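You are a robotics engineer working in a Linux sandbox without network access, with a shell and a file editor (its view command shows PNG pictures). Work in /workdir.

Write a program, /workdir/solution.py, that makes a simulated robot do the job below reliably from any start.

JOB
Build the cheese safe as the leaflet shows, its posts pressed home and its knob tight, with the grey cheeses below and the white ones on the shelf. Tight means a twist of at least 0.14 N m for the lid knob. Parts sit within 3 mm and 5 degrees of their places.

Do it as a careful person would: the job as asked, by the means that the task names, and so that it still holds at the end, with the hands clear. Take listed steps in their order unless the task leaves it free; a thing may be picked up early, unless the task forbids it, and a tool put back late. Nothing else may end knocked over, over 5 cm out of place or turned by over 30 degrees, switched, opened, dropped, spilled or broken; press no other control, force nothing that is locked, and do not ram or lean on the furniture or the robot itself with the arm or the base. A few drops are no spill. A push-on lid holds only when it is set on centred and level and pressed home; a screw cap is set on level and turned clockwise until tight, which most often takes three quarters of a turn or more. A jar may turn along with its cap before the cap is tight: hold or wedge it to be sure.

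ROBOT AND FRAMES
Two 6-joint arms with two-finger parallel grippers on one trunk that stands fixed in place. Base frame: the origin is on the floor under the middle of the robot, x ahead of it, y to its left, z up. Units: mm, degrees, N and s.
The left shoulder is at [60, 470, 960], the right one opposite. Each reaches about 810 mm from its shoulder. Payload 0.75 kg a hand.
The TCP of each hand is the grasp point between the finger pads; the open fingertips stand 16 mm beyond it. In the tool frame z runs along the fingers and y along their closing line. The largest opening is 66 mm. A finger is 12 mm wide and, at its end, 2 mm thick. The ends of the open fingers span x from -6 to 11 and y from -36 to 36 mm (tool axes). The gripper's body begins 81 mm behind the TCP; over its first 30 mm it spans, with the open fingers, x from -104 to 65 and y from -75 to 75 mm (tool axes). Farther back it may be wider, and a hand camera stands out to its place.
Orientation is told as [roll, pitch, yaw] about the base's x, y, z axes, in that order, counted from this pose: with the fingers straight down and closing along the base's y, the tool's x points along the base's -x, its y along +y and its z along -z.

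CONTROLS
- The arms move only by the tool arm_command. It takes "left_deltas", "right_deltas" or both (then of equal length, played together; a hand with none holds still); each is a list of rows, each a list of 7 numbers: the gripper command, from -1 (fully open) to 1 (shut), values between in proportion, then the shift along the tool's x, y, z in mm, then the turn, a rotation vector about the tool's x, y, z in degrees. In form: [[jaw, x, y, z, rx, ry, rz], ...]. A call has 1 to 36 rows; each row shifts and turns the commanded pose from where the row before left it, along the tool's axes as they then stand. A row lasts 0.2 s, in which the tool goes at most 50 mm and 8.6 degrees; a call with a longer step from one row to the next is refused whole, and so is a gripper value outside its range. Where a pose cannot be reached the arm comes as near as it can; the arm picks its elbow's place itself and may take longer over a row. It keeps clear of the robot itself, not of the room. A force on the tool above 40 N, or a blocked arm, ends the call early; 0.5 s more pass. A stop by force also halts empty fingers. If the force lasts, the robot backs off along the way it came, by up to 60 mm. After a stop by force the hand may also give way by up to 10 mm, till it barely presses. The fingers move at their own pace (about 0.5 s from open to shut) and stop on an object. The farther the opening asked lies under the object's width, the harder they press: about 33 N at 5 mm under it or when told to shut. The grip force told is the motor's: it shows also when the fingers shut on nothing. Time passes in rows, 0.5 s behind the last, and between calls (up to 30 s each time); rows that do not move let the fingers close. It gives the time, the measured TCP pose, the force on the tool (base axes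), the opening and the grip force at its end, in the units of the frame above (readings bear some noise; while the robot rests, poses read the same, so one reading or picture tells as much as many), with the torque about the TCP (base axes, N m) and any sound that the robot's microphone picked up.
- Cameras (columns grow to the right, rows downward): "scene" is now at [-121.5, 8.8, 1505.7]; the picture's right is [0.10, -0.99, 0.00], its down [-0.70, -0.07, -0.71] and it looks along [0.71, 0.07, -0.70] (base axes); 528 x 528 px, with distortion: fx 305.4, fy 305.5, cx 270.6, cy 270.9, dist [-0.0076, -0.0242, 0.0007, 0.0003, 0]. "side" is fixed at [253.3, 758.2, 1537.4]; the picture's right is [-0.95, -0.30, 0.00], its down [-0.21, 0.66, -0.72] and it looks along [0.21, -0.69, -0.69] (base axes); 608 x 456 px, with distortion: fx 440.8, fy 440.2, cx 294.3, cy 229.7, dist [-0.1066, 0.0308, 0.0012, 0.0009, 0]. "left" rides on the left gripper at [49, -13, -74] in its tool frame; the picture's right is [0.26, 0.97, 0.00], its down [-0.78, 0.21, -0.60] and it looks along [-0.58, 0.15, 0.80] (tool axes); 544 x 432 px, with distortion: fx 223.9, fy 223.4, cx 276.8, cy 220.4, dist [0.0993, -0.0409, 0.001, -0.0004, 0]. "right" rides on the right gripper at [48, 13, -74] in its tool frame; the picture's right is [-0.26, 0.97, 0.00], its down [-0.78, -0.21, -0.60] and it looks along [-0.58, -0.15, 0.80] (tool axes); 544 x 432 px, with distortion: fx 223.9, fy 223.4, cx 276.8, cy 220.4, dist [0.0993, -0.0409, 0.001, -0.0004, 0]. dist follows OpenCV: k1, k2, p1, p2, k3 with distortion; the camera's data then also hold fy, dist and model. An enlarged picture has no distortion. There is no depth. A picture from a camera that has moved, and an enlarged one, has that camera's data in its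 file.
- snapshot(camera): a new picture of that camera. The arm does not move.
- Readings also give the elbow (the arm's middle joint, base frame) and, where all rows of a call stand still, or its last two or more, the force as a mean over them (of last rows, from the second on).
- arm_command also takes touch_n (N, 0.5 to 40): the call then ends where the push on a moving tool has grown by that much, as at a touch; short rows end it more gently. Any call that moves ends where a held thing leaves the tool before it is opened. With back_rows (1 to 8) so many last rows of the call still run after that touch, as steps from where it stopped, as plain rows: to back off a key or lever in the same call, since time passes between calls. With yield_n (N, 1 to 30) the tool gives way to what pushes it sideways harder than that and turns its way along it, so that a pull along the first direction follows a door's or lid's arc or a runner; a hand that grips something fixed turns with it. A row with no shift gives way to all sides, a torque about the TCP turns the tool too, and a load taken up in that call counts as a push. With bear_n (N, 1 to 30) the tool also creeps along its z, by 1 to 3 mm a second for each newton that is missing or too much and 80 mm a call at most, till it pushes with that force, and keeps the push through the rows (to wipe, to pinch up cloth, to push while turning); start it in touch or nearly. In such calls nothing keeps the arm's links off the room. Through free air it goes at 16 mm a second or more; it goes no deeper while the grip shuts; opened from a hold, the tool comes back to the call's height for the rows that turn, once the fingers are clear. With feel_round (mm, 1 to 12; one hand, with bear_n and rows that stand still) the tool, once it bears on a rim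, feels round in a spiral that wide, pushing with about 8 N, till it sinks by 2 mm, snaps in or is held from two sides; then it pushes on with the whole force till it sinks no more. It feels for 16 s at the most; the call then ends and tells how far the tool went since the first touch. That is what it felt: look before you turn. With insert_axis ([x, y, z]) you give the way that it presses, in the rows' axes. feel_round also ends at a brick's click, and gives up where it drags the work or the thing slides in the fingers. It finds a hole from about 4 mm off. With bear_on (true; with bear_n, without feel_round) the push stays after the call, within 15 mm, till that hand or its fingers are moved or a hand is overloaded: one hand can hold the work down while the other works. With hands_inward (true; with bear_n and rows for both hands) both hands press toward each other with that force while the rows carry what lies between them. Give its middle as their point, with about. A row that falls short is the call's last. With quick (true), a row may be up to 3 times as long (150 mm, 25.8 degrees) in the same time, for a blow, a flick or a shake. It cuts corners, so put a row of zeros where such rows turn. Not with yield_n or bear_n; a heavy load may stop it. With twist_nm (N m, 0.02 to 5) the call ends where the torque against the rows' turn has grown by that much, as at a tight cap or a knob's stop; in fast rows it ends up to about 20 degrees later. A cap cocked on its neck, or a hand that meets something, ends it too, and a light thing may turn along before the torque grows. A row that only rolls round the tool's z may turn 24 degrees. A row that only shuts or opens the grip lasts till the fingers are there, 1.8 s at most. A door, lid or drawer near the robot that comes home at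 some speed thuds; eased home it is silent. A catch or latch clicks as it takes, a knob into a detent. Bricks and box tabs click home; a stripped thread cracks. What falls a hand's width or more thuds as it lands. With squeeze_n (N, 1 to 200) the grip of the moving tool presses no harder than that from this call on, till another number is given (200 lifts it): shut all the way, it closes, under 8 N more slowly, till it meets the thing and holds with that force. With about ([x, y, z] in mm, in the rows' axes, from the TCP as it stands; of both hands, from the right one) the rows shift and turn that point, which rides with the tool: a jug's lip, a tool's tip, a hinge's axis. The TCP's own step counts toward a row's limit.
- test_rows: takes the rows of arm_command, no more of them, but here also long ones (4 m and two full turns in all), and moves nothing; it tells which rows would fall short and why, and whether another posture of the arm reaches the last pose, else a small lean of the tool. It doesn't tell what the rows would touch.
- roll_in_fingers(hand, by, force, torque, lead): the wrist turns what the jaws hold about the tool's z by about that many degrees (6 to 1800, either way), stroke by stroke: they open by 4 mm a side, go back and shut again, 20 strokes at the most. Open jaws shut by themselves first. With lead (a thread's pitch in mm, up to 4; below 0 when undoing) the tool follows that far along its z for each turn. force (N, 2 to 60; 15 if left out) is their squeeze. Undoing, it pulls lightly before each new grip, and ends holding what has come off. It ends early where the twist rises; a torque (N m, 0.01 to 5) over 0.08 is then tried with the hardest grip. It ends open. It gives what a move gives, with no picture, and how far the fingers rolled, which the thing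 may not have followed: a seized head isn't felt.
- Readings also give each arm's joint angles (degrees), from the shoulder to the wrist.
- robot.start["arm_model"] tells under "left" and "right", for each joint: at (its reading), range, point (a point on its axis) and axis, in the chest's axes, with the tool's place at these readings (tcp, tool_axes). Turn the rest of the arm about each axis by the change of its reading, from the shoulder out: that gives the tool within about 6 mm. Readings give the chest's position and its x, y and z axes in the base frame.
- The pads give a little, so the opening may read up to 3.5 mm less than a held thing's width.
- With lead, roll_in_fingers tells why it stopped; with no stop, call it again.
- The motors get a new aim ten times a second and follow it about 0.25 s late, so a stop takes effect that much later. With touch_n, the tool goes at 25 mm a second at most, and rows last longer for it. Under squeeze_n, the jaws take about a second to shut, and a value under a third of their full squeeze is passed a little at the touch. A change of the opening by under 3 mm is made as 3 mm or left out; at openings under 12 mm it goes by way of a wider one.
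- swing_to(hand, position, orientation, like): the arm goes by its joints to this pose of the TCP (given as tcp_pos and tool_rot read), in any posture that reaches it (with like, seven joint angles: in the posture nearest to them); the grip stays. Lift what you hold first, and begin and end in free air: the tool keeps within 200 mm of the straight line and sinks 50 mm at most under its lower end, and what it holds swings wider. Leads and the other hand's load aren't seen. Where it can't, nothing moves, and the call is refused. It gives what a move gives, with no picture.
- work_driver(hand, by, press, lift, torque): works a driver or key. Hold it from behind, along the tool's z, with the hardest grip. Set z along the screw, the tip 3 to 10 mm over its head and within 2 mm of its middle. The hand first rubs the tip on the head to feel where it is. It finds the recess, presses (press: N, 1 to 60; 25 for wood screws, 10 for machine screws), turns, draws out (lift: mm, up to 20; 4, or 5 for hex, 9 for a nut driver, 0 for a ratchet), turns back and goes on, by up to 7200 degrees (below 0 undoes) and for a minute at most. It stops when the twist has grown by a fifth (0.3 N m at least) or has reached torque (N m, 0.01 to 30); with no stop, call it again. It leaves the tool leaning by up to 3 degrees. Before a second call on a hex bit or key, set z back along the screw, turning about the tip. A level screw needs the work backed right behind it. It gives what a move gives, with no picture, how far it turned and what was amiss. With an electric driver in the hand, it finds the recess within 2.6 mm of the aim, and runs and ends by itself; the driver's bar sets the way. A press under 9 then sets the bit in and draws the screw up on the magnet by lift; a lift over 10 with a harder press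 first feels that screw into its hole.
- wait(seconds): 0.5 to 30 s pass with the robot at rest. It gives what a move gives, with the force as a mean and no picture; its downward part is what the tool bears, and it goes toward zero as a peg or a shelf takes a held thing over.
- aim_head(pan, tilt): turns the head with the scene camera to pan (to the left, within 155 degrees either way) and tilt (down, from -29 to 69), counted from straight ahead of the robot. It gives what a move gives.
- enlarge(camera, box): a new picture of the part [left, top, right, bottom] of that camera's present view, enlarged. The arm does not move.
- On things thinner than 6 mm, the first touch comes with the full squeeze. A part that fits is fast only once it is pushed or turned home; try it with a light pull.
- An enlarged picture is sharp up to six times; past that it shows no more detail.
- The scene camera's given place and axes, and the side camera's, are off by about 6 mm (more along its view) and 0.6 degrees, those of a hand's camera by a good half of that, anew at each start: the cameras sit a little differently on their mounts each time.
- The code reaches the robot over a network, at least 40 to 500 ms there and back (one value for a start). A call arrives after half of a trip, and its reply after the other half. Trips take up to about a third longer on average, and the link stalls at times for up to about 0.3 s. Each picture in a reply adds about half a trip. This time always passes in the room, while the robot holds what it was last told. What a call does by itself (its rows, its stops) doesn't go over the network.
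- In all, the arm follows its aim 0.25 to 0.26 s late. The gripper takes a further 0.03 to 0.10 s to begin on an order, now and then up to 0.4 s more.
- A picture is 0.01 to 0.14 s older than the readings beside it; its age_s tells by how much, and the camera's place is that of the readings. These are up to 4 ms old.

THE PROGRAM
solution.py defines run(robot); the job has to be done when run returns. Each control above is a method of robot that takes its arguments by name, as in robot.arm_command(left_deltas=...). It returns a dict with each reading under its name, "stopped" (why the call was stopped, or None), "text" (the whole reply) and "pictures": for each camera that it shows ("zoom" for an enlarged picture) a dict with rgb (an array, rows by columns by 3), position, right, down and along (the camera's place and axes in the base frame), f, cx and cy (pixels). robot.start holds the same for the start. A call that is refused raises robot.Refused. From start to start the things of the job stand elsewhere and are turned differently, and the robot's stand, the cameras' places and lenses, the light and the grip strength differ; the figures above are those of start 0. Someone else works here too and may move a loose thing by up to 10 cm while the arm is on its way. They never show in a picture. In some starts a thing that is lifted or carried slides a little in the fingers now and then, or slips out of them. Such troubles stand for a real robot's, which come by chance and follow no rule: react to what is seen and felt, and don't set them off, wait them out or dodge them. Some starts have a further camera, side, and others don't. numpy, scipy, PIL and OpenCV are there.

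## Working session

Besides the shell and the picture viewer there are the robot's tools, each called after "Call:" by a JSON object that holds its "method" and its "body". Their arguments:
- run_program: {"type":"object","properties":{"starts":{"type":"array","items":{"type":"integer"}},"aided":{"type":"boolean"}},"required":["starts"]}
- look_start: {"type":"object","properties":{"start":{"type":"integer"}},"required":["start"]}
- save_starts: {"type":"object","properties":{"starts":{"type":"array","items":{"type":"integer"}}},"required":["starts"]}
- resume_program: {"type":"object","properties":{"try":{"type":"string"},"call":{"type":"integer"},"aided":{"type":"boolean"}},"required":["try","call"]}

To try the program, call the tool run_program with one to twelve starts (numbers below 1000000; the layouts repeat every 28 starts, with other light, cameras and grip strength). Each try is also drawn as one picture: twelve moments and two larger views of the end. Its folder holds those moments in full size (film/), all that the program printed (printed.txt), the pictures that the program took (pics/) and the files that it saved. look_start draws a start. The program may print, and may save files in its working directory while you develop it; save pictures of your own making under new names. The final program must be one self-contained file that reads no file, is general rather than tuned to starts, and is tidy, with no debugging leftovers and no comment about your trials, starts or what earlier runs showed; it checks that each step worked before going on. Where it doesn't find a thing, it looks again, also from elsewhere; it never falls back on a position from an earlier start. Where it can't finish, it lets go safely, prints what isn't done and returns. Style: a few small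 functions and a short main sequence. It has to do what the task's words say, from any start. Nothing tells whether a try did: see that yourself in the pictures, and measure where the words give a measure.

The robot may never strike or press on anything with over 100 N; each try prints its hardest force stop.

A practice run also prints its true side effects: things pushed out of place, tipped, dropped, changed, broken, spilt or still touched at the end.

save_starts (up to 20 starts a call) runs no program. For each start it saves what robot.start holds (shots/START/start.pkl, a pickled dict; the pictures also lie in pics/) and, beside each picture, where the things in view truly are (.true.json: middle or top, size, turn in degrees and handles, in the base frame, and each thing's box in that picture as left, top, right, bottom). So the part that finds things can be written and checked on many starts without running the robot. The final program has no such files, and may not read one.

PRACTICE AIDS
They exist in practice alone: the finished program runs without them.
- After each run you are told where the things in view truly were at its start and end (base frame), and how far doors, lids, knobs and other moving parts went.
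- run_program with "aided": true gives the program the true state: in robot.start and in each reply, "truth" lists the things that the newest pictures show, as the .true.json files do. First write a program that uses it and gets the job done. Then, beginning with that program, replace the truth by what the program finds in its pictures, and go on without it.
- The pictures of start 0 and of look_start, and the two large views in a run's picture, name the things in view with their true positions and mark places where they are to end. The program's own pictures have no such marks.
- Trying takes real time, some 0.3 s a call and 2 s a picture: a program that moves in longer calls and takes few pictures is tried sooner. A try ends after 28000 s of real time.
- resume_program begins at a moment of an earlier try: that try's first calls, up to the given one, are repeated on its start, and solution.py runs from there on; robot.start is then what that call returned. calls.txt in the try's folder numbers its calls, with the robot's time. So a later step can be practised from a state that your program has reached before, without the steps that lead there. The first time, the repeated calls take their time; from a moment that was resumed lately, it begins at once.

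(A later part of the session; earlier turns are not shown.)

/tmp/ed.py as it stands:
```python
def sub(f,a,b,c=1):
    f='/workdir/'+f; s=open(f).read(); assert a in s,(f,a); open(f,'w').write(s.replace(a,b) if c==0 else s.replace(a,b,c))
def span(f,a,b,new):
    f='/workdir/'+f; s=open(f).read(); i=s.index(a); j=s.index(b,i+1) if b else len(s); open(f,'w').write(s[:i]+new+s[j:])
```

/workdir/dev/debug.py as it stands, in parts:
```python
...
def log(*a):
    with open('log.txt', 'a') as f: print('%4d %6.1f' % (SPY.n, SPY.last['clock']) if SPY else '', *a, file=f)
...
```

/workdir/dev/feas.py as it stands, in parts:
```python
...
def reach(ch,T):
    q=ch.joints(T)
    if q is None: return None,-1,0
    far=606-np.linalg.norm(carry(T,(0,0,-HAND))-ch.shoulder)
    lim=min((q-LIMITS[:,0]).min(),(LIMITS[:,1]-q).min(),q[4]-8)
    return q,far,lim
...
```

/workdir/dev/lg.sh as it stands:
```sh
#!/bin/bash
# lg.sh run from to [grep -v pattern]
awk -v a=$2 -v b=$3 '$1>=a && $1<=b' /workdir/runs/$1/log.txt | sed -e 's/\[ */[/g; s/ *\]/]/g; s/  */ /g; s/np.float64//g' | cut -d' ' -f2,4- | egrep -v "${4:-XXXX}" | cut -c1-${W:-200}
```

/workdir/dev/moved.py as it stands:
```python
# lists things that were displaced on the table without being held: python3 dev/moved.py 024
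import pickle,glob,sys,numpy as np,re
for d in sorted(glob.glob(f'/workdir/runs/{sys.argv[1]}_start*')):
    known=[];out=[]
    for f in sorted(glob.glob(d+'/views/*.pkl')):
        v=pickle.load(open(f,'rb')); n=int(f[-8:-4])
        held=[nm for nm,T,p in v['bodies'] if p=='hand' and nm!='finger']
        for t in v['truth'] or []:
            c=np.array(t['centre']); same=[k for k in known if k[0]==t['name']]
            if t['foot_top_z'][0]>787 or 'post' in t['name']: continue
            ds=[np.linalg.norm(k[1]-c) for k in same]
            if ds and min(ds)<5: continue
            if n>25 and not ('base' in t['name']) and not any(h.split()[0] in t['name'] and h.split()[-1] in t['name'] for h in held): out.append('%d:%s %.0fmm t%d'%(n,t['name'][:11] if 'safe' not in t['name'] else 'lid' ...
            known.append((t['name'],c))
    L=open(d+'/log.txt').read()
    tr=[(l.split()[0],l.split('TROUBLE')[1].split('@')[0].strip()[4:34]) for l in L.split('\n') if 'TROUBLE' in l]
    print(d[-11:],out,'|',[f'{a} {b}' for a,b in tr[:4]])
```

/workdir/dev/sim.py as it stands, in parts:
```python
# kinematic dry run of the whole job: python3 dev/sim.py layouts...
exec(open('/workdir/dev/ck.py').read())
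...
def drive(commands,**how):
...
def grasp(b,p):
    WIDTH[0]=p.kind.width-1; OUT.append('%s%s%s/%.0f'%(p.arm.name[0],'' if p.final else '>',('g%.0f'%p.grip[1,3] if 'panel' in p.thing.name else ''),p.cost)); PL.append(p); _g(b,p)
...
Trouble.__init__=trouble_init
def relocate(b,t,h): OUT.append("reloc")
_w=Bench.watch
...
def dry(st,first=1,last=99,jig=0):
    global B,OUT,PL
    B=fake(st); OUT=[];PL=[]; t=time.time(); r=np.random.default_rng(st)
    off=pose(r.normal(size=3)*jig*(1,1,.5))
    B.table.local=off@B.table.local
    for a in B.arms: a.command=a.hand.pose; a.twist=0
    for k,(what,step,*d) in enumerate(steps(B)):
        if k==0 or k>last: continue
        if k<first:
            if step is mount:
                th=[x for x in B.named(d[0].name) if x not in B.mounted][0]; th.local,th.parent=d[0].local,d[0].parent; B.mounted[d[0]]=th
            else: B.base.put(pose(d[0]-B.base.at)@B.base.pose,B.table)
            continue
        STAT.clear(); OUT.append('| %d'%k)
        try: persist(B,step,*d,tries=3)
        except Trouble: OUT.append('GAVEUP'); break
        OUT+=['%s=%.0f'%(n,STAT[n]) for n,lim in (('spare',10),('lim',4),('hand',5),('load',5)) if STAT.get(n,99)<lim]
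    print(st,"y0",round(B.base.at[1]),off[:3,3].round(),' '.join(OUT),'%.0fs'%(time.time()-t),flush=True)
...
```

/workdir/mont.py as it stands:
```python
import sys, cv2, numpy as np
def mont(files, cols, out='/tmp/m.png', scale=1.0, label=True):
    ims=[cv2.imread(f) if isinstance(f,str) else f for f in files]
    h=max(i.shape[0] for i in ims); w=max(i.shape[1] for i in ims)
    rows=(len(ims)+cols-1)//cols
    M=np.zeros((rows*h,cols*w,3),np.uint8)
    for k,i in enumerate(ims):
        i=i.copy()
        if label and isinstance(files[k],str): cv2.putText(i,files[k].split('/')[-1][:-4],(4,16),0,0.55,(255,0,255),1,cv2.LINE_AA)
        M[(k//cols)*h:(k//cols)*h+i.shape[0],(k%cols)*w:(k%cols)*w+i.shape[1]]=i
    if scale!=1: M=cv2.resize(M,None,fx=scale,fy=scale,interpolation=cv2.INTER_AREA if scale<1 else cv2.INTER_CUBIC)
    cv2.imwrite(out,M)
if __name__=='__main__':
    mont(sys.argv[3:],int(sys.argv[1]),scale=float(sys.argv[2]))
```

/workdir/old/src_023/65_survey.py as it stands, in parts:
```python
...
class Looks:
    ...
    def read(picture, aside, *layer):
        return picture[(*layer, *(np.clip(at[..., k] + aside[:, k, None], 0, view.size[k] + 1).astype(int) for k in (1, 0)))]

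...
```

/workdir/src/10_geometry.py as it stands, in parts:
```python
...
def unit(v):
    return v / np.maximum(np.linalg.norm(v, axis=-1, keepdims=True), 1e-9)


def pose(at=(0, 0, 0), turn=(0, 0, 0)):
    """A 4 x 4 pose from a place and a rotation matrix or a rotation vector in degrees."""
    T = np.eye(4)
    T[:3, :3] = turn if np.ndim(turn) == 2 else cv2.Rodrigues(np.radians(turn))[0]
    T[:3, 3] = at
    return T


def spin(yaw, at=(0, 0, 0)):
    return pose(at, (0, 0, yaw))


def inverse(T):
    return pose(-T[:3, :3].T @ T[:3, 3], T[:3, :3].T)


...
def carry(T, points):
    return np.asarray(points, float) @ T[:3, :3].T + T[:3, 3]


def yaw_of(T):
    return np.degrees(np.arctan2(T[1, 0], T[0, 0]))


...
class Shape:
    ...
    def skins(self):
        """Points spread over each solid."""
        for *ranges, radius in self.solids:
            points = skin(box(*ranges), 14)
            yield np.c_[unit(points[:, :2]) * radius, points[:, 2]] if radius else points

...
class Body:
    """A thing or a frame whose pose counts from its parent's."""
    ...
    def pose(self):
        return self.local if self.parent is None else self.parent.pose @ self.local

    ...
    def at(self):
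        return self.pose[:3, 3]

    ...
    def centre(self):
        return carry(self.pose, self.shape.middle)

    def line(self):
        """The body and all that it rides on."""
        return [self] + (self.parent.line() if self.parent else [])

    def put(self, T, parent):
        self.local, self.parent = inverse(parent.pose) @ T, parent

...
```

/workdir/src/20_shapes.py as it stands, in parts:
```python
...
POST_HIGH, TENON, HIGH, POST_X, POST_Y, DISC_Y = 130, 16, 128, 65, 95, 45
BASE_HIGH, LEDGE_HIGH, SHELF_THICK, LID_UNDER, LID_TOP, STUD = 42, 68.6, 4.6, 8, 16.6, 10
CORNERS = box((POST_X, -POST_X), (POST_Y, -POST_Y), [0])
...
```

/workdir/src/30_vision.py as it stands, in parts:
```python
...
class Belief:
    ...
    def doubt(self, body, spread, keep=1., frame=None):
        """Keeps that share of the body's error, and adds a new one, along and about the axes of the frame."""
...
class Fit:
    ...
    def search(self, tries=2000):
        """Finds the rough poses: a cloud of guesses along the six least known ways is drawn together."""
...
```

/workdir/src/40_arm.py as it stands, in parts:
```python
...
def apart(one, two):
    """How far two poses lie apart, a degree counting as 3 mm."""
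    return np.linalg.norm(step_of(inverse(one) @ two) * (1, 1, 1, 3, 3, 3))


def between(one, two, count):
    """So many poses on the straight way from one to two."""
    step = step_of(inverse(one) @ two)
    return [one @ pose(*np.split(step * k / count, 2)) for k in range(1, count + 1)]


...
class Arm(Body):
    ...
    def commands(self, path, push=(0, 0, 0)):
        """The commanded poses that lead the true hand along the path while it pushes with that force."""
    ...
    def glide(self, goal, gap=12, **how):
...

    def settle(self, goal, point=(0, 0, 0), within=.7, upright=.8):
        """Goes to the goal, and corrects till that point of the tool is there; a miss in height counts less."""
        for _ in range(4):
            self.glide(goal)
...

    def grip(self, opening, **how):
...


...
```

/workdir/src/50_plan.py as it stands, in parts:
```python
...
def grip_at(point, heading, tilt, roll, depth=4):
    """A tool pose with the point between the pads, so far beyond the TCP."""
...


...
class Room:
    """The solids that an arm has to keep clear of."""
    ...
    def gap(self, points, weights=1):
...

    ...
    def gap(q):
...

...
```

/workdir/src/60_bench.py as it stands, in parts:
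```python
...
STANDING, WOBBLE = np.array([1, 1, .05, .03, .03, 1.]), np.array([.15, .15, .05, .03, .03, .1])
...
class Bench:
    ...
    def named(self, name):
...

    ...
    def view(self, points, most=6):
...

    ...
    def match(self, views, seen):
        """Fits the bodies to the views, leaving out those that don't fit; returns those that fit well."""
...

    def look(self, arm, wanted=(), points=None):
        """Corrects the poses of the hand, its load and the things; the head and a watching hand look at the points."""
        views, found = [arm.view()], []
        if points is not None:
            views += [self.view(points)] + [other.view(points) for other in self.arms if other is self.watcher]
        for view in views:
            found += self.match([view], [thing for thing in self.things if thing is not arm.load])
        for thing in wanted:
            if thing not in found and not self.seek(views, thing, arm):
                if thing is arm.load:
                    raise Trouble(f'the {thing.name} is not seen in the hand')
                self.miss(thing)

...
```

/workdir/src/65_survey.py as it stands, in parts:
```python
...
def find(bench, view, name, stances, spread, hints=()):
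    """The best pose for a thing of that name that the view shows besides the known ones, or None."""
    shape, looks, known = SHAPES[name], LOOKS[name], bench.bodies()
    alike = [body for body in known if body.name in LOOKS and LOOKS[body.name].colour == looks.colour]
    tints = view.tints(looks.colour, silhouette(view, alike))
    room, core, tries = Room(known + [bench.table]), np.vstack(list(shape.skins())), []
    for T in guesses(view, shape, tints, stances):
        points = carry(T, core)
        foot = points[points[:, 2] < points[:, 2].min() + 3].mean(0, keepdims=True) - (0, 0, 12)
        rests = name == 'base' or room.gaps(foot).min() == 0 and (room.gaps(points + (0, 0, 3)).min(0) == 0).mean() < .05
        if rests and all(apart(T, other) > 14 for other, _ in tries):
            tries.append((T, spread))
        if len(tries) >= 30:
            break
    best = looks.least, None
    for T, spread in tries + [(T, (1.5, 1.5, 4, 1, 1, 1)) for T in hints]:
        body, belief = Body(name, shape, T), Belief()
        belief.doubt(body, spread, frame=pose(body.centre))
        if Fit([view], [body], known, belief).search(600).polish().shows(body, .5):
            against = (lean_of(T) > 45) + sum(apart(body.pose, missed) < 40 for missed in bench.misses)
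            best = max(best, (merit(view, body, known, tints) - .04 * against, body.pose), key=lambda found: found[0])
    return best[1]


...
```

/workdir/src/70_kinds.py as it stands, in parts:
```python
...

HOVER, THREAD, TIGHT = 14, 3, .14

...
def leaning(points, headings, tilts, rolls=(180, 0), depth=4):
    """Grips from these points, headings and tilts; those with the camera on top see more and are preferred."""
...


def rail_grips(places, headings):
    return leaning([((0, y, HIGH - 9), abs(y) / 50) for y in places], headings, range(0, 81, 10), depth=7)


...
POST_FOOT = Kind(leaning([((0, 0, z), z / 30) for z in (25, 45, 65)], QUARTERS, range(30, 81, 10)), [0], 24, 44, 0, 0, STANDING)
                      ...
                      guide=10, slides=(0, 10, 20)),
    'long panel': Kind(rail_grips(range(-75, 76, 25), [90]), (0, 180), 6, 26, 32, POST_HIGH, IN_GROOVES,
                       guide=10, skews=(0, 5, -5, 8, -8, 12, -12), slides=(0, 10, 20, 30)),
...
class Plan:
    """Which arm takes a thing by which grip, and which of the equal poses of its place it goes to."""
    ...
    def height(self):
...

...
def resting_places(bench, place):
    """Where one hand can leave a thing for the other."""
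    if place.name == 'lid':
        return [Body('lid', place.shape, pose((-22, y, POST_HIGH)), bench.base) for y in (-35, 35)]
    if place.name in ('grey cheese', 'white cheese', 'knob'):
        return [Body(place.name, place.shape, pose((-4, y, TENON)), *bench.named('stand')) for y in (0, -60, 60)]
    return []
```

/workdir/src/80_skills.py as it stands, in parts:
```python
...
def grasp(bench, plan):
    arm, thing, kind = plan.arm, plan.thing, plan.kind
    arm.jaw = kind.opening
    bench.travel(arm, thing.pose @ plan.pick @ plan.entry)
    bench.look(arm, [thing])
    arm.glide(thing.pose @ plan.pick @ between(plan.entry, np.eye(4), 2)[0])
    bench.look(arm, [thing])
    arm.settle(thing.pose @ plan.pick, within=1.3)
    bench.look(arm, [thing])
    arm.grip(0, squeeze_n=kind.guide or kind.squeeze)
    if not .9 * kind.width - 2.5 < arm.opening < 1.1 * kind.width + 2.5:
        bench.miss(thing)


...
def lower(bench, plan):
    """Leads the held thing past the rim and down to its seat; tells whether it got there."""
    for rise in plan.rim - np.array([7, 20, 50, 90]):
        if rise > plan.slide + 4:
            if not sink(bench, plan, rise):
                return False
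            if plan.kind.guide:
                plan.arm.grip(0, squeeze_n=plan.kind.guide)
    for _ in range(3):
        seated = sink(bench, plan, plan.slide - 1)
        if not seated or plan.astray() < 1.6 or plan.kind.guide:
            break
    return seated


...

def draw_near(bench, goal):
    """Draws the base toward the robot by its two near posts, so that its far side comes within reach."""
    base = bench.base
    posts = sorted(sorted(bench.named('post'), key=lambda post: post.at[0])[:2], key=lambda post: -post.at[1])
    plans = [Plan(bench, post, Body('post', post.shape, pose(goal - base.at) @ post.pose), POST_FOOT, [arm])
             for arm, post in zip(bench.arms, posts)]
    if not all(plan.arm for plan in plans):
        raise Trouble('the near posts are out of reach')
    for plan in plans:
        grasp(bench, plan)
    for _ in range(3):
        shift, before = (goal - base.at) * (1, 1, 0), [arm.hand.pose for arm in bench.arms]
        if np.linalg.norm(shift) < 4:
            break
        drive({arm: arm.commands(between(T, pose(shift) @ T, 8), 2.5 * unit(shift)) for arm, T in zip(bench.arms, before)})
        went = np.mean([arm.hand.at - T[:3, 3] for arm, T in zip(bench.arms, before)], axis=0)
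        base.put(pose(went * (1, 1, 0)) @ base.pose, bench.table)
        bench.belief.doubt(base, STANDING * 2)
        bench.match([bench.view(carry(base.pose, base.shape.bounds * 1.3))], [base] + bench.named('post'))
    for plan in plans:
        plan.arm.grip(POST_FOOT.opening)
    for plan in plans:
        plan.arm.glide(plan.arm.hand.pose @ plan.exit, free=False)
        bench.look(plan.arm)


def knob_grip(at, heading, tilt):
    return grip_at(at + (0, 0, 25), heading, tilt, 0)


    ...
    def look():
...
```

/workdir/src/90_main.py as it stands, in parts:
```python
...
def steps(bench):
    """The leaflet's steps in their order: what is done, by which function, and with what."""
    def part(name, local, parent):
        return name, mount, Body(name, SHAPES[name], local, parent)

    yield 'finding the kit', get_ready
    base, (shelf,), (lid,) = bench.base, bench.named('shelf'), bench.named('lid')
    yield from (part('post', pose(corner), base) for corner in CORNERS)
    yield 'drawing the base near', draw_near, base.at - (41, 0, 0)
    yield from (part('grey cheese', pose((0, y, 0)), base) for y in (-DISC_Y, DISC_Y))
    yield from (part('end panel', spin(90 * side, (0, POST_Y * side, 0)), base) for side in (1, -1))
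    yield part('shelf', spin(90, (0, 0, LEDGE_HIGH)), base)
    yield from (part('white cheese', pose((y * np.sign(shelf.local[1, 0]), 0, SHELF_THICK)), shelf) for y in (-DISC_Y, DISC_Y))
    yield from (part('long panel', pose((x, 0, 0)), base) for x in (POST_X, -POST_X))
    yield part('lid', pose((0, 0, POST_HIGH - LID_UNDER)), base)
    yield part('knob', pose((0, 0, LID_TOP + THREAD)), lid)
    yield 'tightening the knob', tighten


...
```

View /tmp/m.png

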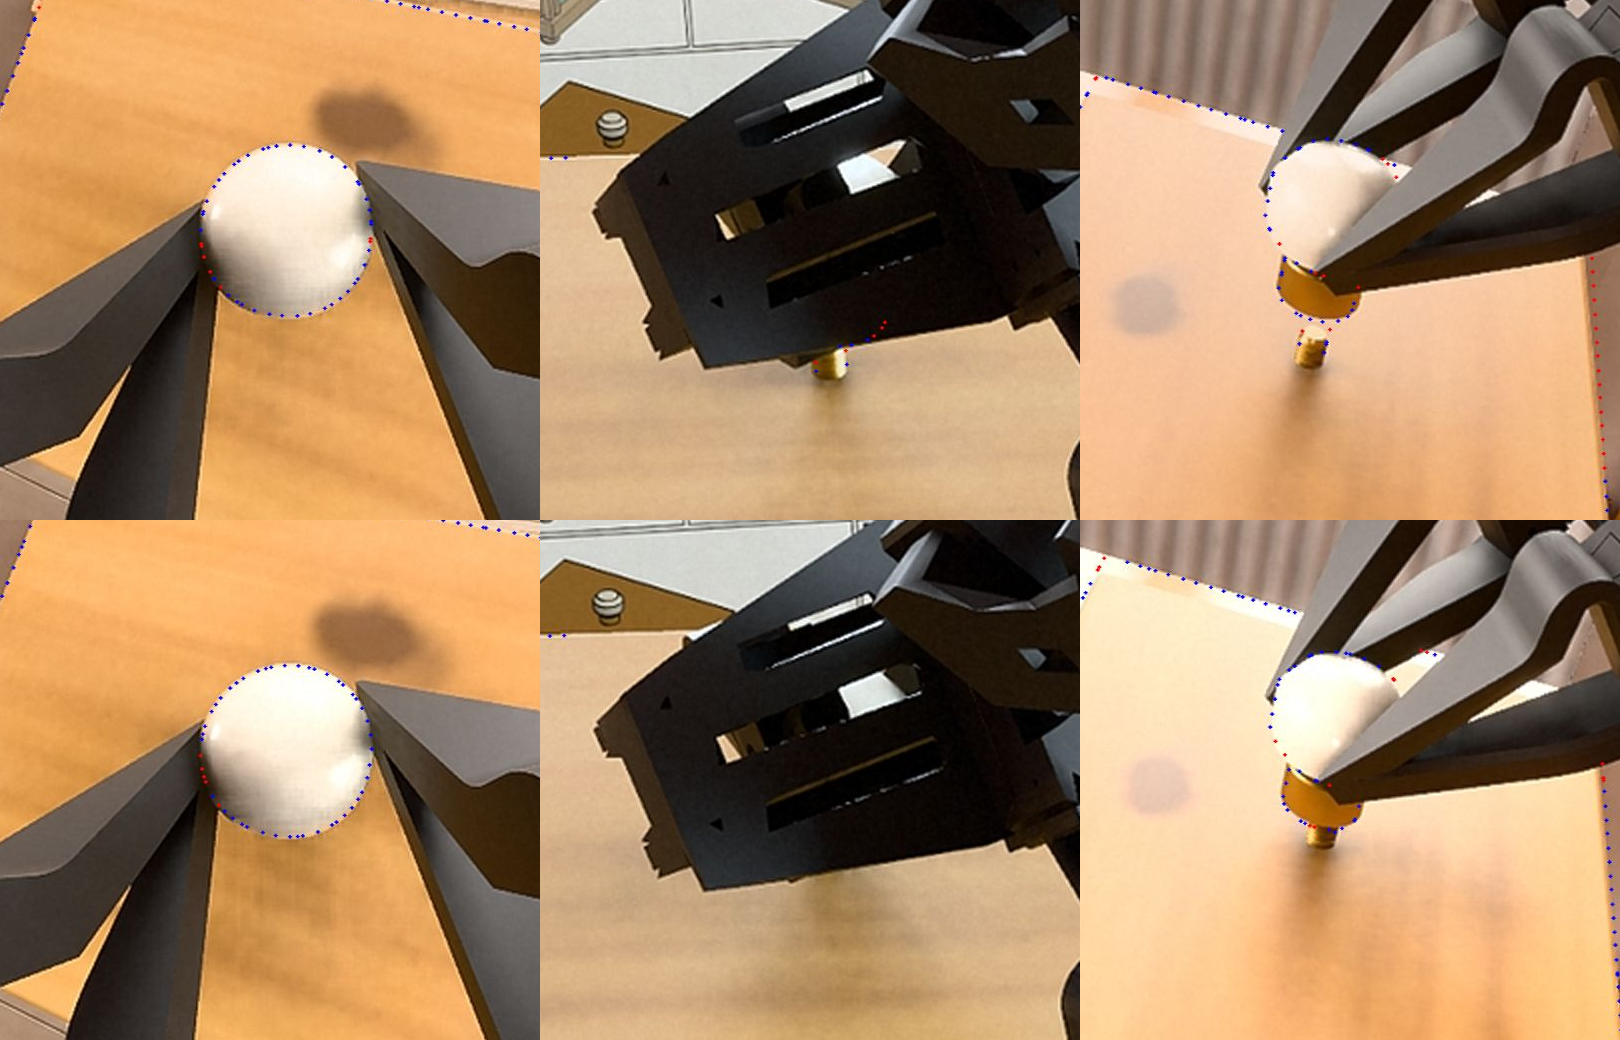

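```bash
cd /workdir; cat > /tmp/o.py <<'E'
import re,glob,numpy as np,collections
R=collections.defaultdict(list)
for f in sorted(glob.glob('/workdir/runs/024_start*/log.txt')):
    prev=None; step=0
    for l in open(f):
        if 'STEP' in l: step=int(l.split()[3])
        m=re.search(r'move (\w) (\d+) at \[(.*?)\] err \[(.*?)\]',l)
        if m and 'free' not in l:
            e=np.array(m[4].split(),float)
            if m[2]=='1' and prev is not None and prev[0]==m[1]:
                R[('post','slide','grey','end','shelf','white','long','lid','knob','tight')[np.searchsorted([4,5,7,9,10,12,14,15,16,17],step)]].append(np.r_[prev[1],e])
                R[f[-10:-8]].append(np.r_[prev[1],e])
            prev=m[1],e
        elif m or ' fit' in l: prev=None
for k,v in R.items():
    v=np.array(v); big=np.abs(v[:,2])>2
    print(k,len(v),'rms before',np.sqrt((v[:,:3]**2).mean(0)).round(1),'after',np.sqrt((v[:,3:]**2).mean(0)).round(1),'slope',((v[:,:3]*v[:,3:]).sum(0)/(v[:,:3]**2).sum(0)).round(2))
E
python3 /tmp/o.py
```

```text
post 283 rms before [0.8 1.  1.7] after [0.7 0.8 1.5] slope [0.18 0.22 0.19]
57 94 rms before [0.9 1.  2.6] after [0.9 0.9 2.4] slope [0.22 0.2  0.14]
slide 8 rms before [1.  1.4 1.2] after [0.8 0.8 1.5] slope [ 0.46  0.29 -0.57]
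grey 129 rms before [0.9 0.9 1.9] after [0.8 0.8 1.6] slope [0.16 0.31 0.27]
end 161 rms before [0.8 0.8 2.4] after [0.7 0.7 2.1] slope [-0.01  0.2  -0.1 ]
shelf 53 rms before [0.8 0.9 1.6] after [0.6 0.8 1.6] slope [0.31 0.09 0.29]
white 125 rms before [1.1 1.  2. ] after [0.9 0.8 1.6] slope [0.24 0.04 0.17]
long 125 rms before [0.9 0.8 2.4] after [0.8 0.6 2.4] slope [ 0.2   0.48 -0.19]
lid 76 rms before [1.  0.9 4.1] after [0.9 0.9 3.7] slope [0.45 0.52 0.58]
59 164 rms before [1.  1.  2.5] after [0.9 0.8 1.9] slope [0.2  0.19 0.22]
knob 101 rms before [1.2 1.  3.5] after [1.  0.9 2.7] slope [ 0.29  0.26 -0.09]
tight 64 rms before [1.  0.9 2.5] after [0.8 0.8 2.3] slope [ 0.2  -0.25 -0.24]
61 129 rms before [1.  1.  2.4] after [0.7 0.8 2. ] slope [0.34 0.15 0.08]
62 119 rms before [0.8 0.7 2.2] after [0.6 0.6 2. ] slope [0.11 0.26 0.22]
66 100 rms before [0.9 1.  2.7] after [0.8 0.8 2.4] slope [0.35 0.33 0.06]
74 106 rms before [0.9 1.  2.2] after [0.8 0.9 2.2] slope [ 0.1   0.33 -0.06]
75 142 rms before [0.9 0.8 2.3] after [0.8 0.7 2. ] slope [0.06 0.09 0.  ]
76 102 rms before [0.9 0.9 2.8] after [0.8 0.8 2.6] slope [0.27 0.29 0.21]
78 85 rms before [0.9 1.1 2. ] after [0.7 0.8 1.4] slope [0.31 0.21 0.03]
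82 84 rms before [1.  0.9 1.9] after [0.7 0.8 1.6] slope [ 0.22  0.17 -0.01]
```

```bash
cd /workdir; cat dev/slips.py | head -30; grep -h "TEXT" runs/02[34]_start*/log.txt | grep -v "stops so far: [0-9]*'\] None$" | cut -c13- | sed 's/[0-9.]\+/N/g' | sort | uniq -c | sort -rn | cut -c1-260 | head -30
```

```text
import re,sys,glob
for f in sorted(glob.glob(f'/workdir/runs/{sys.argv[1]}*/log.txt')):
    L=open(f).read().split('\n'); out={}; held=False; ph=''
    for i,l in enumerate(L):
        if ' PLAN ' in l: name=l.split()[3][:5]; ph='t'
        if '> put_in' in l: ph='u'
        if '> sink' in l: ph='s'
        if '> leave' in l: ph=''
        if 'left the tool' in l and 'TROUBLE' in l: out[int(l.split()[0])]='OUT-'+name
        m=re.search(r'fit \[.*\] (\w+) ?:(\d+)/(\S+) \|(.*)\| chi (\d+)',l)
        if m and ph and m[1]==name:
            k=re.search(name+r' ?\((\S+),(\S+)\)',m[4])
            n=int(l.split()[0]); out.pop(n,None)
            if k and float(k[1])>4 and int(m[5])>12: out[n]='%s%s(%s,%s)'%(ph,':'+name,k[1],k[2])
    print(f.split('/')[-2][9:],' '.join('%d%s'%x for x in out.items()))
     84 TEXT arm_command None ['heard: snap'] 'snap'
      8 TEXT arm_command None ['stops so far: N, the hardest at N N'] None
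      7 TEXT arm_command stopped in row N (right hand): the arm was blocked; the commanded pose is now the measured one ['stops so far: N', 'stopped in row N (right hand): the arm was blocked; the commanded pose is now the measured one'] None
      3 TEXT arm_command stopped in row N (left hand): the held thing left the tool; the commanded pose is now the measured one ['stopped in row N (left hand): the held thing left the tool; the commanded pose is now the measured one'] None
      2 TEXT arm_command None ["right hand out of reach, approached as far as the arm can: row N (row N: the arm would meet the robot's body; short by N mm and N degrees)"] None
      1 TEXT swing_to None ['stops so far: N, the hardest at N N'] None
      1 TEXT arm_command stopped in row N (right hand): the held thing left the tool; the commanded pose is now the measured one ['stops so far: N', 'stopped in row N (right hand): the held thing left the tool; the commanded pose is now the measured one'] None
      1 TEXT arm_command stopped in row N (left hand): the held thing left the tool; the commanded pose is now the measured one ['heard: thud', 'stopped in row N (left hand): the held thing left the tool; the commanded pose is now the measured one'] 'thud'
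      1 TEXT arm_command stopped in row N (left hand): the force on the tool passed its limit at N N (the readings are from after the stop); the commanded pose is now the measured one ['stops so far: N, the hardest at N N', 'stopped in row N (left hand): the f
      1 TEXT arm_command None ['heard: thud'] 'thud'
      1 TEXT arm_command None ["left hand out of reach, approached as far as the arm can: row N (row N: the arm would meet the robot's body; short by N mm and N degrees)"] None
```

```bash
cd /workdir; python3 dev/slips.py 023; python3 dev/slips.py 024
```

```text
28 832u:long(5.9,5.1) 898t:long(4.2,6.3)
29 578t:long(14.4,8.0) 584u:long(12.9,4.7) 598u:long(16.0,3.1) 600OUT-long 611u:long(16.5,3.0) 633t:long(20.4,3.1) 655t:long(15.3,2.4) 677t:long(10.0,2.1)
33 663t:white(9.1,25.5) 757u:long(4.2,3.4)
34 690u:white(4.7,2.0) 842t:long(7.9,6.4) 853u:long(7.3,5.9) 865u:long(4.3,0.9) 904t:long(5.7,6.0) 910u:long(10.1,4.7) 917u:long(21.1,9.3) 923u:long(19.1,10.7) 937u:long(7.0,3.0) 944u:long(5.6,2.4) 1003s:long(15.6,6.1) 1031t:long(7.3,7.6) 1044u:long(16.9,0.6) 1108t:long(7.5,6.2) 1114u:long(13.7,8.2) 1173t:lid(5.1,0.1)
37 
38 566OUT-white 574u:white(17.4,0.2)
40 258t:grey(7.1,1.9) 670t:long(4.7,5.3) 676u:long(4.5,5.3)
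46 721u:long(7.9,1.9) 782t:long(7.2,6.5) 787u:long(7.2,6.2)
47 235t:grey(62.9,22.4) 248u:grey(6.0,17.2) 675u:long(15.1,7.4)
48 286u:grey(8.3,23.4) 763t:long(8.2,5.9) 769u:long(7.2,5.9) 838t:lid(8.4,0.9) 847t:lid(4.2,1.5)
50 308t:grey(6.0,2.2) 326u:grey(5.1,6.8) 611OUT-grey
54 274t:grey(7.7,2.7)
57 674OUT-white 817u:long(9.5,6.5) 926u:long(14.8,8.7) 966t:long(11.3,1.8) 1016t:lid(7.1,0.0) 1026t:lid(5.8,2.3) 1069OUT-lid
59 821t:long(15.3,6.8) 829u:long(10.3,4.8) 920s:long(11.2,5.2) 924s:long(11.3,5.4) 928s:long(11.3,5.3) 932s:long(15.2,7.6) 941s:long(22.9,10.7)
61 786t:long(16.3,7.7)
62 51u:post(6.6,3.2) 721t:white(8.2,1.5)
66 317t:grey(31.6,5.2) 354u:grey(5.5,1.1) 726t:long(19.7,10.6) 734u:long(54.5,16.0) 742u:long(25.5,17.1)
74 834t:long(6.9,1.4) 843u:long(7.2,0.4) 926t:long(20.7,10.9)
75 
76 306t:grey(4.6,0.6)
78 376t:grey(4.8,0.0) 661t:shelf(30.2,13.4) 957s:long(10.7,5.2) 961s:long(9.7,4.6)
82 797s:long(20.6,9.0)
```

```bash
cd /workdir
python3 - <<'E'
exec(open('/workdir/dev/ed.py').read())
f='src/80_skills.py'
span(f,'def draw_near(bench, goal):','def knob_grip','''def handy_pose(bench, home):
    """The pose near its home, clear of the other things, at which the base has the long panels' places best in reach."""
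    base, stand = bench.base, Room(bench.named('stand'))
    room = Room([thing for thing in bench.things if base not in thing.line() and thing.name != 'stand'])
    tools = [spin(turn) @ grip_at((0, 0, POST_HIGH + HOVER + RAIL), 90, 60, 180, 7) for turn in (180, 0)]

    def worth(T):
        spare = max(min(arm.chain.spare(T @ pose((x, 0, 0)) @ tool) for arm, tool, x in zip(bench.arms, tools, sides))
                    for sides in ((POST_X, -POST_X), (-POST_X, POST_X)))
        return min(spare, 22) - max(np.linalg.norm((T - home)[:2, 3]) - 44, 0) / 3 - np.sqrt(apart(T, base.pose)) / 2

    steps = product(range(-60, 1, 3), range(-40, 41, 4), range(-16, 17, 2))
    poses = [pose((x, y, base.at[2] - home[2, 3])) @ home @ spin(turn) for x, y, turn in steps]
    for T in sorted(poses + [base.pose], key=worth, reverse=True):
        if stand.gap(carry(T, CORNERS - (0, 0, BASE_HIGH))) > FOOT + 3 and room.gap(carry(T, next(base.shape.skins()))) > 14:
            return T
    return base.pose


def drag(bench, goal):
    """Both hands, on the near posts, lead the base to that pose; the head then looks where it has got."""
    base, before = bench.base, [arm.hand.pose for arm in bench.arms]
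    moves = [T @ inverse(base.pose) for T in between(base.pose, goal, 10)]
    drive({arm: arm.commands([move @ T for move in moves], 2.5 * unit((moves[-1] @ T - T)[:3, 3]))
           for arm, T in zip(bench.arms, before)})
    old, new = (np.array([complex(*T[:2, 3]) for T in hands]) for hands in (before, [arm.hand.pose for arm in bench.arms]))
    turn = np.angle(np.diff(new) / np.diff(old))[0]
    shift = new.mean() - old.mean() * np.exp(1j * turn)
    base.put(spin(np.degrees(turn), (shift.real, shift.imag, 0)) @ base.pose, bench.table)
    bench.belief.doubt(base, STANDING * 2)
    bench.match([bench.view(carry(base.pose, base.shape.bounds * 1.3))], [base] + bench.named('post'))


def draw_near(bench, home):
    """Draws the base nearer and turns it a little, so that its far side comes within reach."""
    base, goal = bench.base, handy_pose(bench, home)
    posts = sorted(sorted(bench.named('post'), key=lambda post: post.at[0])[:2], key=lambda post: -post.at[1])
    plans = [Plan(bench, post, Body('post', post.shape, goal @ post.local), POST_FOOT, [arm])
             for arm, post in zip(bench.arms, posts)]
    if apart(base.pose, goal) < 6 or not all(plan.arm for plan in plans):
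        return
    for plan in plans:
        grasp(bench, plan)
    for _ in range(3):
        if apart(base.pose, goal) > 5:
            drag(bench, goal)
    for plan in plans:
        plan.arm.grip(POST_FOOT.opening)
    for plan in plans:
        plan.arm.glide(plan.arm.hand.pose @ plan.exit, free=False)
        bench.belief.doubt(base, WOBBLE * 3)
        bench.look(plan.arm)


''')
sub(f,'''    bench.look(arm, [thing])
    arm.glide(thing.pose @ plan.pick @ between(plan.entry, np.eye(4), 2)[0])
    bench.look(arm, [thing])
    arm.settle(thing.pose @ plan.pick, within=1.3)
    bench.look(arm, [thing])
    arm.grip(0, squeeze_n=kind.guide or kind.squeeze)
    if not .9 * kind.width - 2.5 < arm.opening < 1.1 * kind.width + 2.5:''','''    bench.look(arm, [thing], loose=thing)
    arm.glide(thing.pose @ plan.pick @ between(plan.entry, np.eye(4), 2)[0])
    bench.look(arm, [thing], loose=thing)
    arm.settle(thing.pose @ plan.pick, within=1.3)
    bench.look(arm, [thing])
    arm.grip(0, squeeze_n=kind.guide or kind.squeeze)
    if not .9 * kind.width - 2.5 < arm.opening < kind.width + 6:''')
sub(f,'''            if plan.kind.guide:
                plan.arm.grip(0, squeeze_n=plan.kind.guide)''','''            if plan.kind.guide and plan.height() < plan.rim - 12:
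                plan.arm.grip(0, squeeze_n=plan.kind.guide)''')
f='src/60_bench.py'
sub(f,'def look(self, arm, wanted=(), points=None):','def look(self, arm, wanted=(), points=None, loose=None):')
sub(f,'''[thing for thing in self.things if thing is not arm.load])
        for thing in wanted''','''[thing for thing in self.things if thing not in (arm.load, loose)])
        for thing in wanted''')
sub(f,'''        """Corrects the poses of the hand, its load and the things; the head and a watching hand look at the points."""''','''        """Corrects the poses of the hand, its load and the things; the head and a watching hand look at the points.

        The load and a loose thing may have moved, so they are fitted after the rest.
        """''')
f='src/20_shapes.py'
sub(f,'BASE_HIGH, LEDGE_HIGH, SHELF_THICK, LID_UNDER, LID_TOP, STUD = 42, 68.6, 4.6, 8, 16.6, 10','BASE_HIGH, FOOT, LEDGE_HIGH, SHELF_THICK, LID_UNDER, LID_TOP, STUD = 42, 14, 68.6, 4.6, 8, 16.6, 10')
f='src/70_kinds.py'
sub(f,'HOVER, THREAD, TIGHT = 14, 3, .14','HOVER, RAIL, THREAD, TIGHT = 14, HIGH - 9, 3, .14')
sub(f,'''    return leaning([((0, y, HIGH - 9), abs(y) / 50) for y in places], headings, range(0, 81, 10), depth=7)''','''    """Grips on a panel's top rail. Held far off its middle, a panel swings in the fingers."""
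    return leaning([((0, y, RAIL), (y / 25) ** 2) for y in places], headings, (0, 20, 30, 40, 50, 55, 60, 65, 70, 80), depth=7)''')
sub(f,'rail_grips(range(-75, 76, 25), [90])','rail_grips(range(-75, 76, 15), [90])')
sub(f,'''        return [Body(place.name, place.shape, pose((-4, y, TENON)), *bench.named('stand')) for y in (0, -60, 60)]''','''        spots = [Body(place.name, place.shape, pose((-4, y, TENON)), *bench.named('stand')) for y in (0, -60, 60)]
        return [spot for spot in spots if Room([bench.base]).gap(spot.centre[None]) > 31]''')
f='src/90_main.py'
sub(f,"    base, (shelf,), (lid,) = bench.base, bench.named('shelf'), bench.named('lid')\n","    base, home, (shelf,), (lid,) = bench.base, bench.base.pose, bench.named('shelf'), bench.named('lid')\n")
sub(f,"draw_near, base.at - (41, 0, 0)","draw_near, home")
sub(f,"    yield from (part('long panel'","    yield 'drawing the base near', draw_near, home\n    yield from (part('long panel'")
f='src/65_survey.py'
sub(f,"mean(0, keepdims=True) - (0, 0, 12)","mean(0) - np.outer((3, 7, 12), (0, 0, 1))")
f='dev/sim.py'
sub(f,"B.mounted[d[0]]=th","B.mounted[d[0]]=th; th.local=d[0].local")
sub(f,"if x not in B.mounted]","if x not in B.mounted.values()]")
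sub(f,"B.base.put(pose(d[0]-B.base.at)@B.base.pose,B.table)","B.base.put(handy_pose(B,d[0]),B.table)")
sub(f,"def relocate(b,t,h)","_hp=handy_pose\ndef handy_pose(b,h):\n    T=_hp(b,h); OUT.append('[%.0f,%.0f,%.0f]'%(*(T-h)[:2,3],yaw_of(T))); return T\ndef relocate(b,t,h)")
E
./mk.sh; python3 dev/lint.py; python3 dev/sim.py 5,18,1 2 0 1 6 > /tmp/a.txt 2>&1 & python3 dev/sim.py 5,18,1 4 22 18 16 > /tmp/b.txt 2>&1; wait; cat /tmp/a.txt /tmp/b.txt
```

```text
unused ['run']
unused attrs ['worth', 'part']
2 y0 19 [ 0. -1. -0.] | 5 [-33,-8,16] l/2 r/2 | 6 l/2 | 7 l>/1 r/5 | 8 lg7/2 | 9 rg-7/2 | 10 l/2 | 11 l/2 | 12 l/6 load=4 | 13 [-33,-8,16] l/2 !s no clear way@travel<grasp<grasp [-33,-8,16] l/2 !s no clear way@travel<grasp<grasp [-33,-8,16] l/2 !s no clear way@travel<grasp<grasp GAVEUP 21s
0 y0 86 [ 0. -0.  0.] | 5 [-36,0,6] l/2 r/2 | 6 l/1 | 7 l/7 | 8 lg6/1 | 9 rg-7/4 | 10 l/1 | 11 l/2 | 12 l/3 | 13 [-48,4,4] l/2 r/2 | 14 lg8/10 | 15 rg-38/11 | 16 r/4 | 17 r/2 | 18 24s
1 y0 97 [0. 1. 0.] | 5 [-54,-32,0] l/2 r/3 | 6 l/1 | 7 l/2 | 8 lg6/1 | 9 rg-27/5 | 10 l/1 | 11 l/2 | 12 l/2 | 13 [-57,-34,0] | 14 lg8/10 | 15 rg-53/13 | 16 r/4 | 17 r/3 | 18 24s
6 y0 -44 [ 1.  2. -1.] | 5 [-36,-24,-12] l/2 r/2 | 6 l/5 | 7 l>/1 r/2 | 8 lg7/3 | 9 rg-6/2 | 10 l/3 | 11 l/5 spare=10 | 12 l>/1 r/3 | 13 [-36,-24,-12] | 14 rg-8/9 spare=10 | 15 lg8/9 | 16 r/3 | 17 r/1 | 18 30s
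4 y0 56 [-1. -0.  1.] | 5 [-42,8,8] l/2 r/2 | 6 l/2 | 7 l>/2 r/8 | 8 lg6/2 | 9 rg-7/3 | 10 l/1 | 11 l/2 | 12 l/4 | 13 [-39,24,10] l/12 r/14 | 14 lg8/9 | 15 rg-8/9 | 16 r/4 | 17 r/2 | 18 26s
22 y0 -62 [-1. -1. -1.] | 5 [-42,8,-8] l/2 r/2 | 6 l/5 | 7 l>/1 r/2 | 8 lg7/3 | 9 rg-6/1 | 10 l/3 | 11 l/8 spare=8 | 12 l>/1 r/3 spare=9 | 13 [-42,8,-8] | 14 rg-8/8 | 15 lg8/10 | 16 r/2 | 17 r/1 | 18 33s
18 y0 100 [-0. -1.  0.] | 5 [-57,-28,0] l/2 r/3 | 6 l/1 | 7 l/2 | 8 lg6/1 | 9 rg-27/5 | 10 l/1 | 11 l/2 | 12 l/2 | 13 [-57,-28,0] | 14 lg7/9 | 15 rg-53/13 | 16 r/4 | 17 r/3 | 18 22s
16 y0 -22 [-1.  1.  1.] | 5 [-33,0,-16] l/3 r/2 | 6 l/3 | 7 l>/1 r/2 | 8 lg7/2 | 9 rg-7/2 | 10 l/1 | 11 l/4 | 12 l>/1 r/3 | 13 [-33,0,-16] l/2 r/2 | 14 rg-23/9 | 15 lg7/8 | 16 r/3 | 17 r/1 | 18 30s
```

```bash
cd /workdir; W=250 dev/lg.sh 023_start29 562 601 "sync|stops so|  fit .*post|xx" | cut -c1-220 | head -40; python3 mont.py 3 0.5 $(ls runs/023_start29/ov/*.jpg | awk -F/ '{n=substr($NF,1,4)+0} n>=573 && n<=586' | head -6)
```

```text
563 fit ['l221'] base:42/0.83 lid:21/0.81 shelf:220/0.75 post:84/0.74 post:129/0.86 post:83/0.94 end p:58/0.88 white:47/1.00 end p:177/0.81 white:34/0.88 | white(1.4,0.0) | chi 10
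563 fit ['s1760'] base:78/0.95 shelf:220/0.80 post:39/0.92 post:220/0.87 long :63/0.89 white:50/0.66 grey :23/0.91 end p:59/0.71 white:54/0.67 grey :25/0.88 | | chi 2
563 fit ['r571'] base:10/0.60 shelf:220/0.81 post:89/0.83 post:182/0.92 post:111/0.85 long :117/0.90 end p:147/0.96 white:49/0.80 end p:98/0.71 white:38/0.97 grey :6/0.67 | white(0.1,0.3) | chi 6
563 LEFT white cheese [0.39 1.46 0.07 0. 0. 0.17] sits True
563 TRUE in base [0. 47. 89.] tilt 0 yaw 12.0 | believed [0.1 47.4 88.4] | base [518.0, 132.0, 805.0] -90.0 [513.4 131.5 827.4]
563 STATE offs [-0.58 -0.36 0.49 1.61 0.75 0.18] [2.37 -0.85 1.17 -4.06 -2.59 -1.5] cam [1.2 3.55 4.31 0.24 -0. 0.23] [1.2 0.52 3.34 0.35 0.44 0.06] eye [3.21 0.66 2.79 0.01 -0.02 -0.63] table 785.1
563 CHECKPOINT 12 call 563
563 STEP 13 long panel
563 > choose
563 PLAN long panel left final cost 9.1 grip [0. 7.56 119.9] tilt 60 roll 180 head -82 -90 spare 22 57 slide 10
565 move r 31 at [408.2 -688. 1129.2] err [-2.39 1.1 -5.92] [0.56 0.58 0.05] F [0.2 0.2 -2.4] op 65.8 
565 > grasp
567 move l 30 at [664.3 388.1 953.3] err [4.49 0.09 3.36] [-0.07 0.14 -0.1] F [-3.8 -0.5 -0.1] op 26.3 
568 fit ['l221'] base:46/0.91 lid:4/0.50 shelf:28/0.64 post:44/0.73 post:70/0.87 post:55/0.95 post:134/0.90 long :122/0.94 end p:32/0.81 long :17/0.76 end p:93/0.78 white:14/0.93 knob:6/0.33 | hand(1.8,0.1) | chi 2
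569 move l 3 at [662.9 387.5 930.3] err [2.91 -0.55 2.87] [-0.14 0.35 0.12] F [7.3 0.8 -0.3] op 26.3 
570 fit ['l221'] base:48/0.85 lid:5/0.40 shelf:20/0.65 post:21/0.62 post:58/0.91 post:47/0.96 post:177/0.93 long :148/0.99 end p:18/0.94 long :14/0.86 end p:77/0.75 white:5/1.00 | | chi 2
571 move l 3 at [663.3 387.7 903.8] err [3.35 -0.38 -1.14] [-0.05 0.56 0.53] F [-2.2 -0.2 1.7] op 26.3 
572 move l 1 at [664.5 387.7 908.4] err [4.56 -0.35 3.42] [0.01 0.19 0.2] F [6.3 0.1 -1.5] op 26.3 
573 move l 1 at [664.4 387.7 907.5] err [4.4 -0.28 2.6] [0.14 -0.16 0.53] F [8. 0.5 -0.5] op 26.3 
574 move l 1 at [663.8 387.9 908.7] err [3.89 -0.09 3.8] [0.15 -0.21 0.51] F [6.3 1.3 -1.8] op 26.3 
575 fit ['l221'] base:54/0.80 shelf:10/0.50 post:43/0.88 post:34/0.97 post:179/0.98 long :171/0.98 end p:14/1.00 long :9/0.67 end p:60/0.73 | | chi 2
577 move l 3 at [661.5 388.3 950.6] err [1.71 0.94 8.59] [0.27 -0.08 -0.23] F [-0.8 0.7 -2.5] op 4.7 {'free': False}
578 fit ['l221'] base:50/0.86 lid:5/0.60 shelf:28/0.61 post:41/0.90 post:71/0.90 post:48/0.96 post:145/0.94 end p:24/0.83 long :15/0.80 end p:92/0.77 white:15/0.93 | | chi 1
578 fit ['l221'] long :88/0.86 | long (14.4,8.0) | chi 17
578 > put_in
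579 move l 32 at [579.2 138.5 1105.3] err [3.47 -0.71 12.33] [-0.8 -1.77 -0.02] F [0.4 -0.4 1.3] op 4.7 
581 move r 49 at [374. 75.3 1114.8] err [0.96 -1.24 1.16] [-0.1 -0.42 -0.17] F [-0.9 -3.1 -0.1] op 65.8 
581 > line_up
584 fit ['l221'] lid:40/0.93 shelf:48/0.77 post:21/0.33 post:10/0.30 end p:23/0.83 long :49/0.73 end p:18/0.56 knob:11/0.55 | hand(4.3,0.5) | chi 6
584 fit ['s1630'] shelf:21/0.62 post:11/0.64 post:83/0.78 white:10/0.90 end p:79/0.73 | | chi 5
584 fit ['r512'] post:21/0.86 post:66/0.79 end p:10/1.00 end p:25/0.80 | hand(1.2,0.4) | chi 2
584 fit ['l221', 's1630', 'r512'] long :527/0.63 | hand(3.2,0.7) hand(1.8,0.5) long (12.9,4.7) | chi 40
584 fit ['l221', 's1630', 'r512'] long :527/0.65 | hand(3.1,0.8) hand(1.7,0.5) long (13.3,4.7) | chi 19
584 fit ['l221', 's1630', 'r512'] long :527/0.63 | hand(3.2,0.7) hand(1.8,0.5) long (12.9,4.7) | chi 40
585 move l 2 at [579.3 137.1 1094.9] err [3.27 3.18 6.46] [-0.47 -0.85 0.4] F [6.7 -1.3 3.] op 4.7 
586 move l 1 at [578.2 136.8 1095.] err [2.17 2.86 6.54] [-0.38 -1.07 0.54] F [5. -1.9 2.9] op 4.7 
587 move l 1 at [575.3 135.5 1096.1] err [-0.73 1.57 7.67] [-0.12 -0.07 -0.19] F [-2.2 2.3 0.8] op 4.7 
588 move l 1 at [576. 134.6 1096.4] err [-0.11 0.7 7.98] [-0.69 -1.01 -0.15] F [6. -0.2 4.4] op 4.7 
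591 fit ['l221'] base:4/0.25 lid:38/0.89 shelf:31/0.61 post:19/0.32 end p:16/0.75 white:5/0.80 long :54/0.72 end p:14/0.64 grey :4/0.75 knob:9/0.33 | | chi 1
591 fit ['s1630'] shelf:20/0.75 post:11/0.73 post:80/0.76 white:9/0.78 end p:79/0.76 | | chi 4
```

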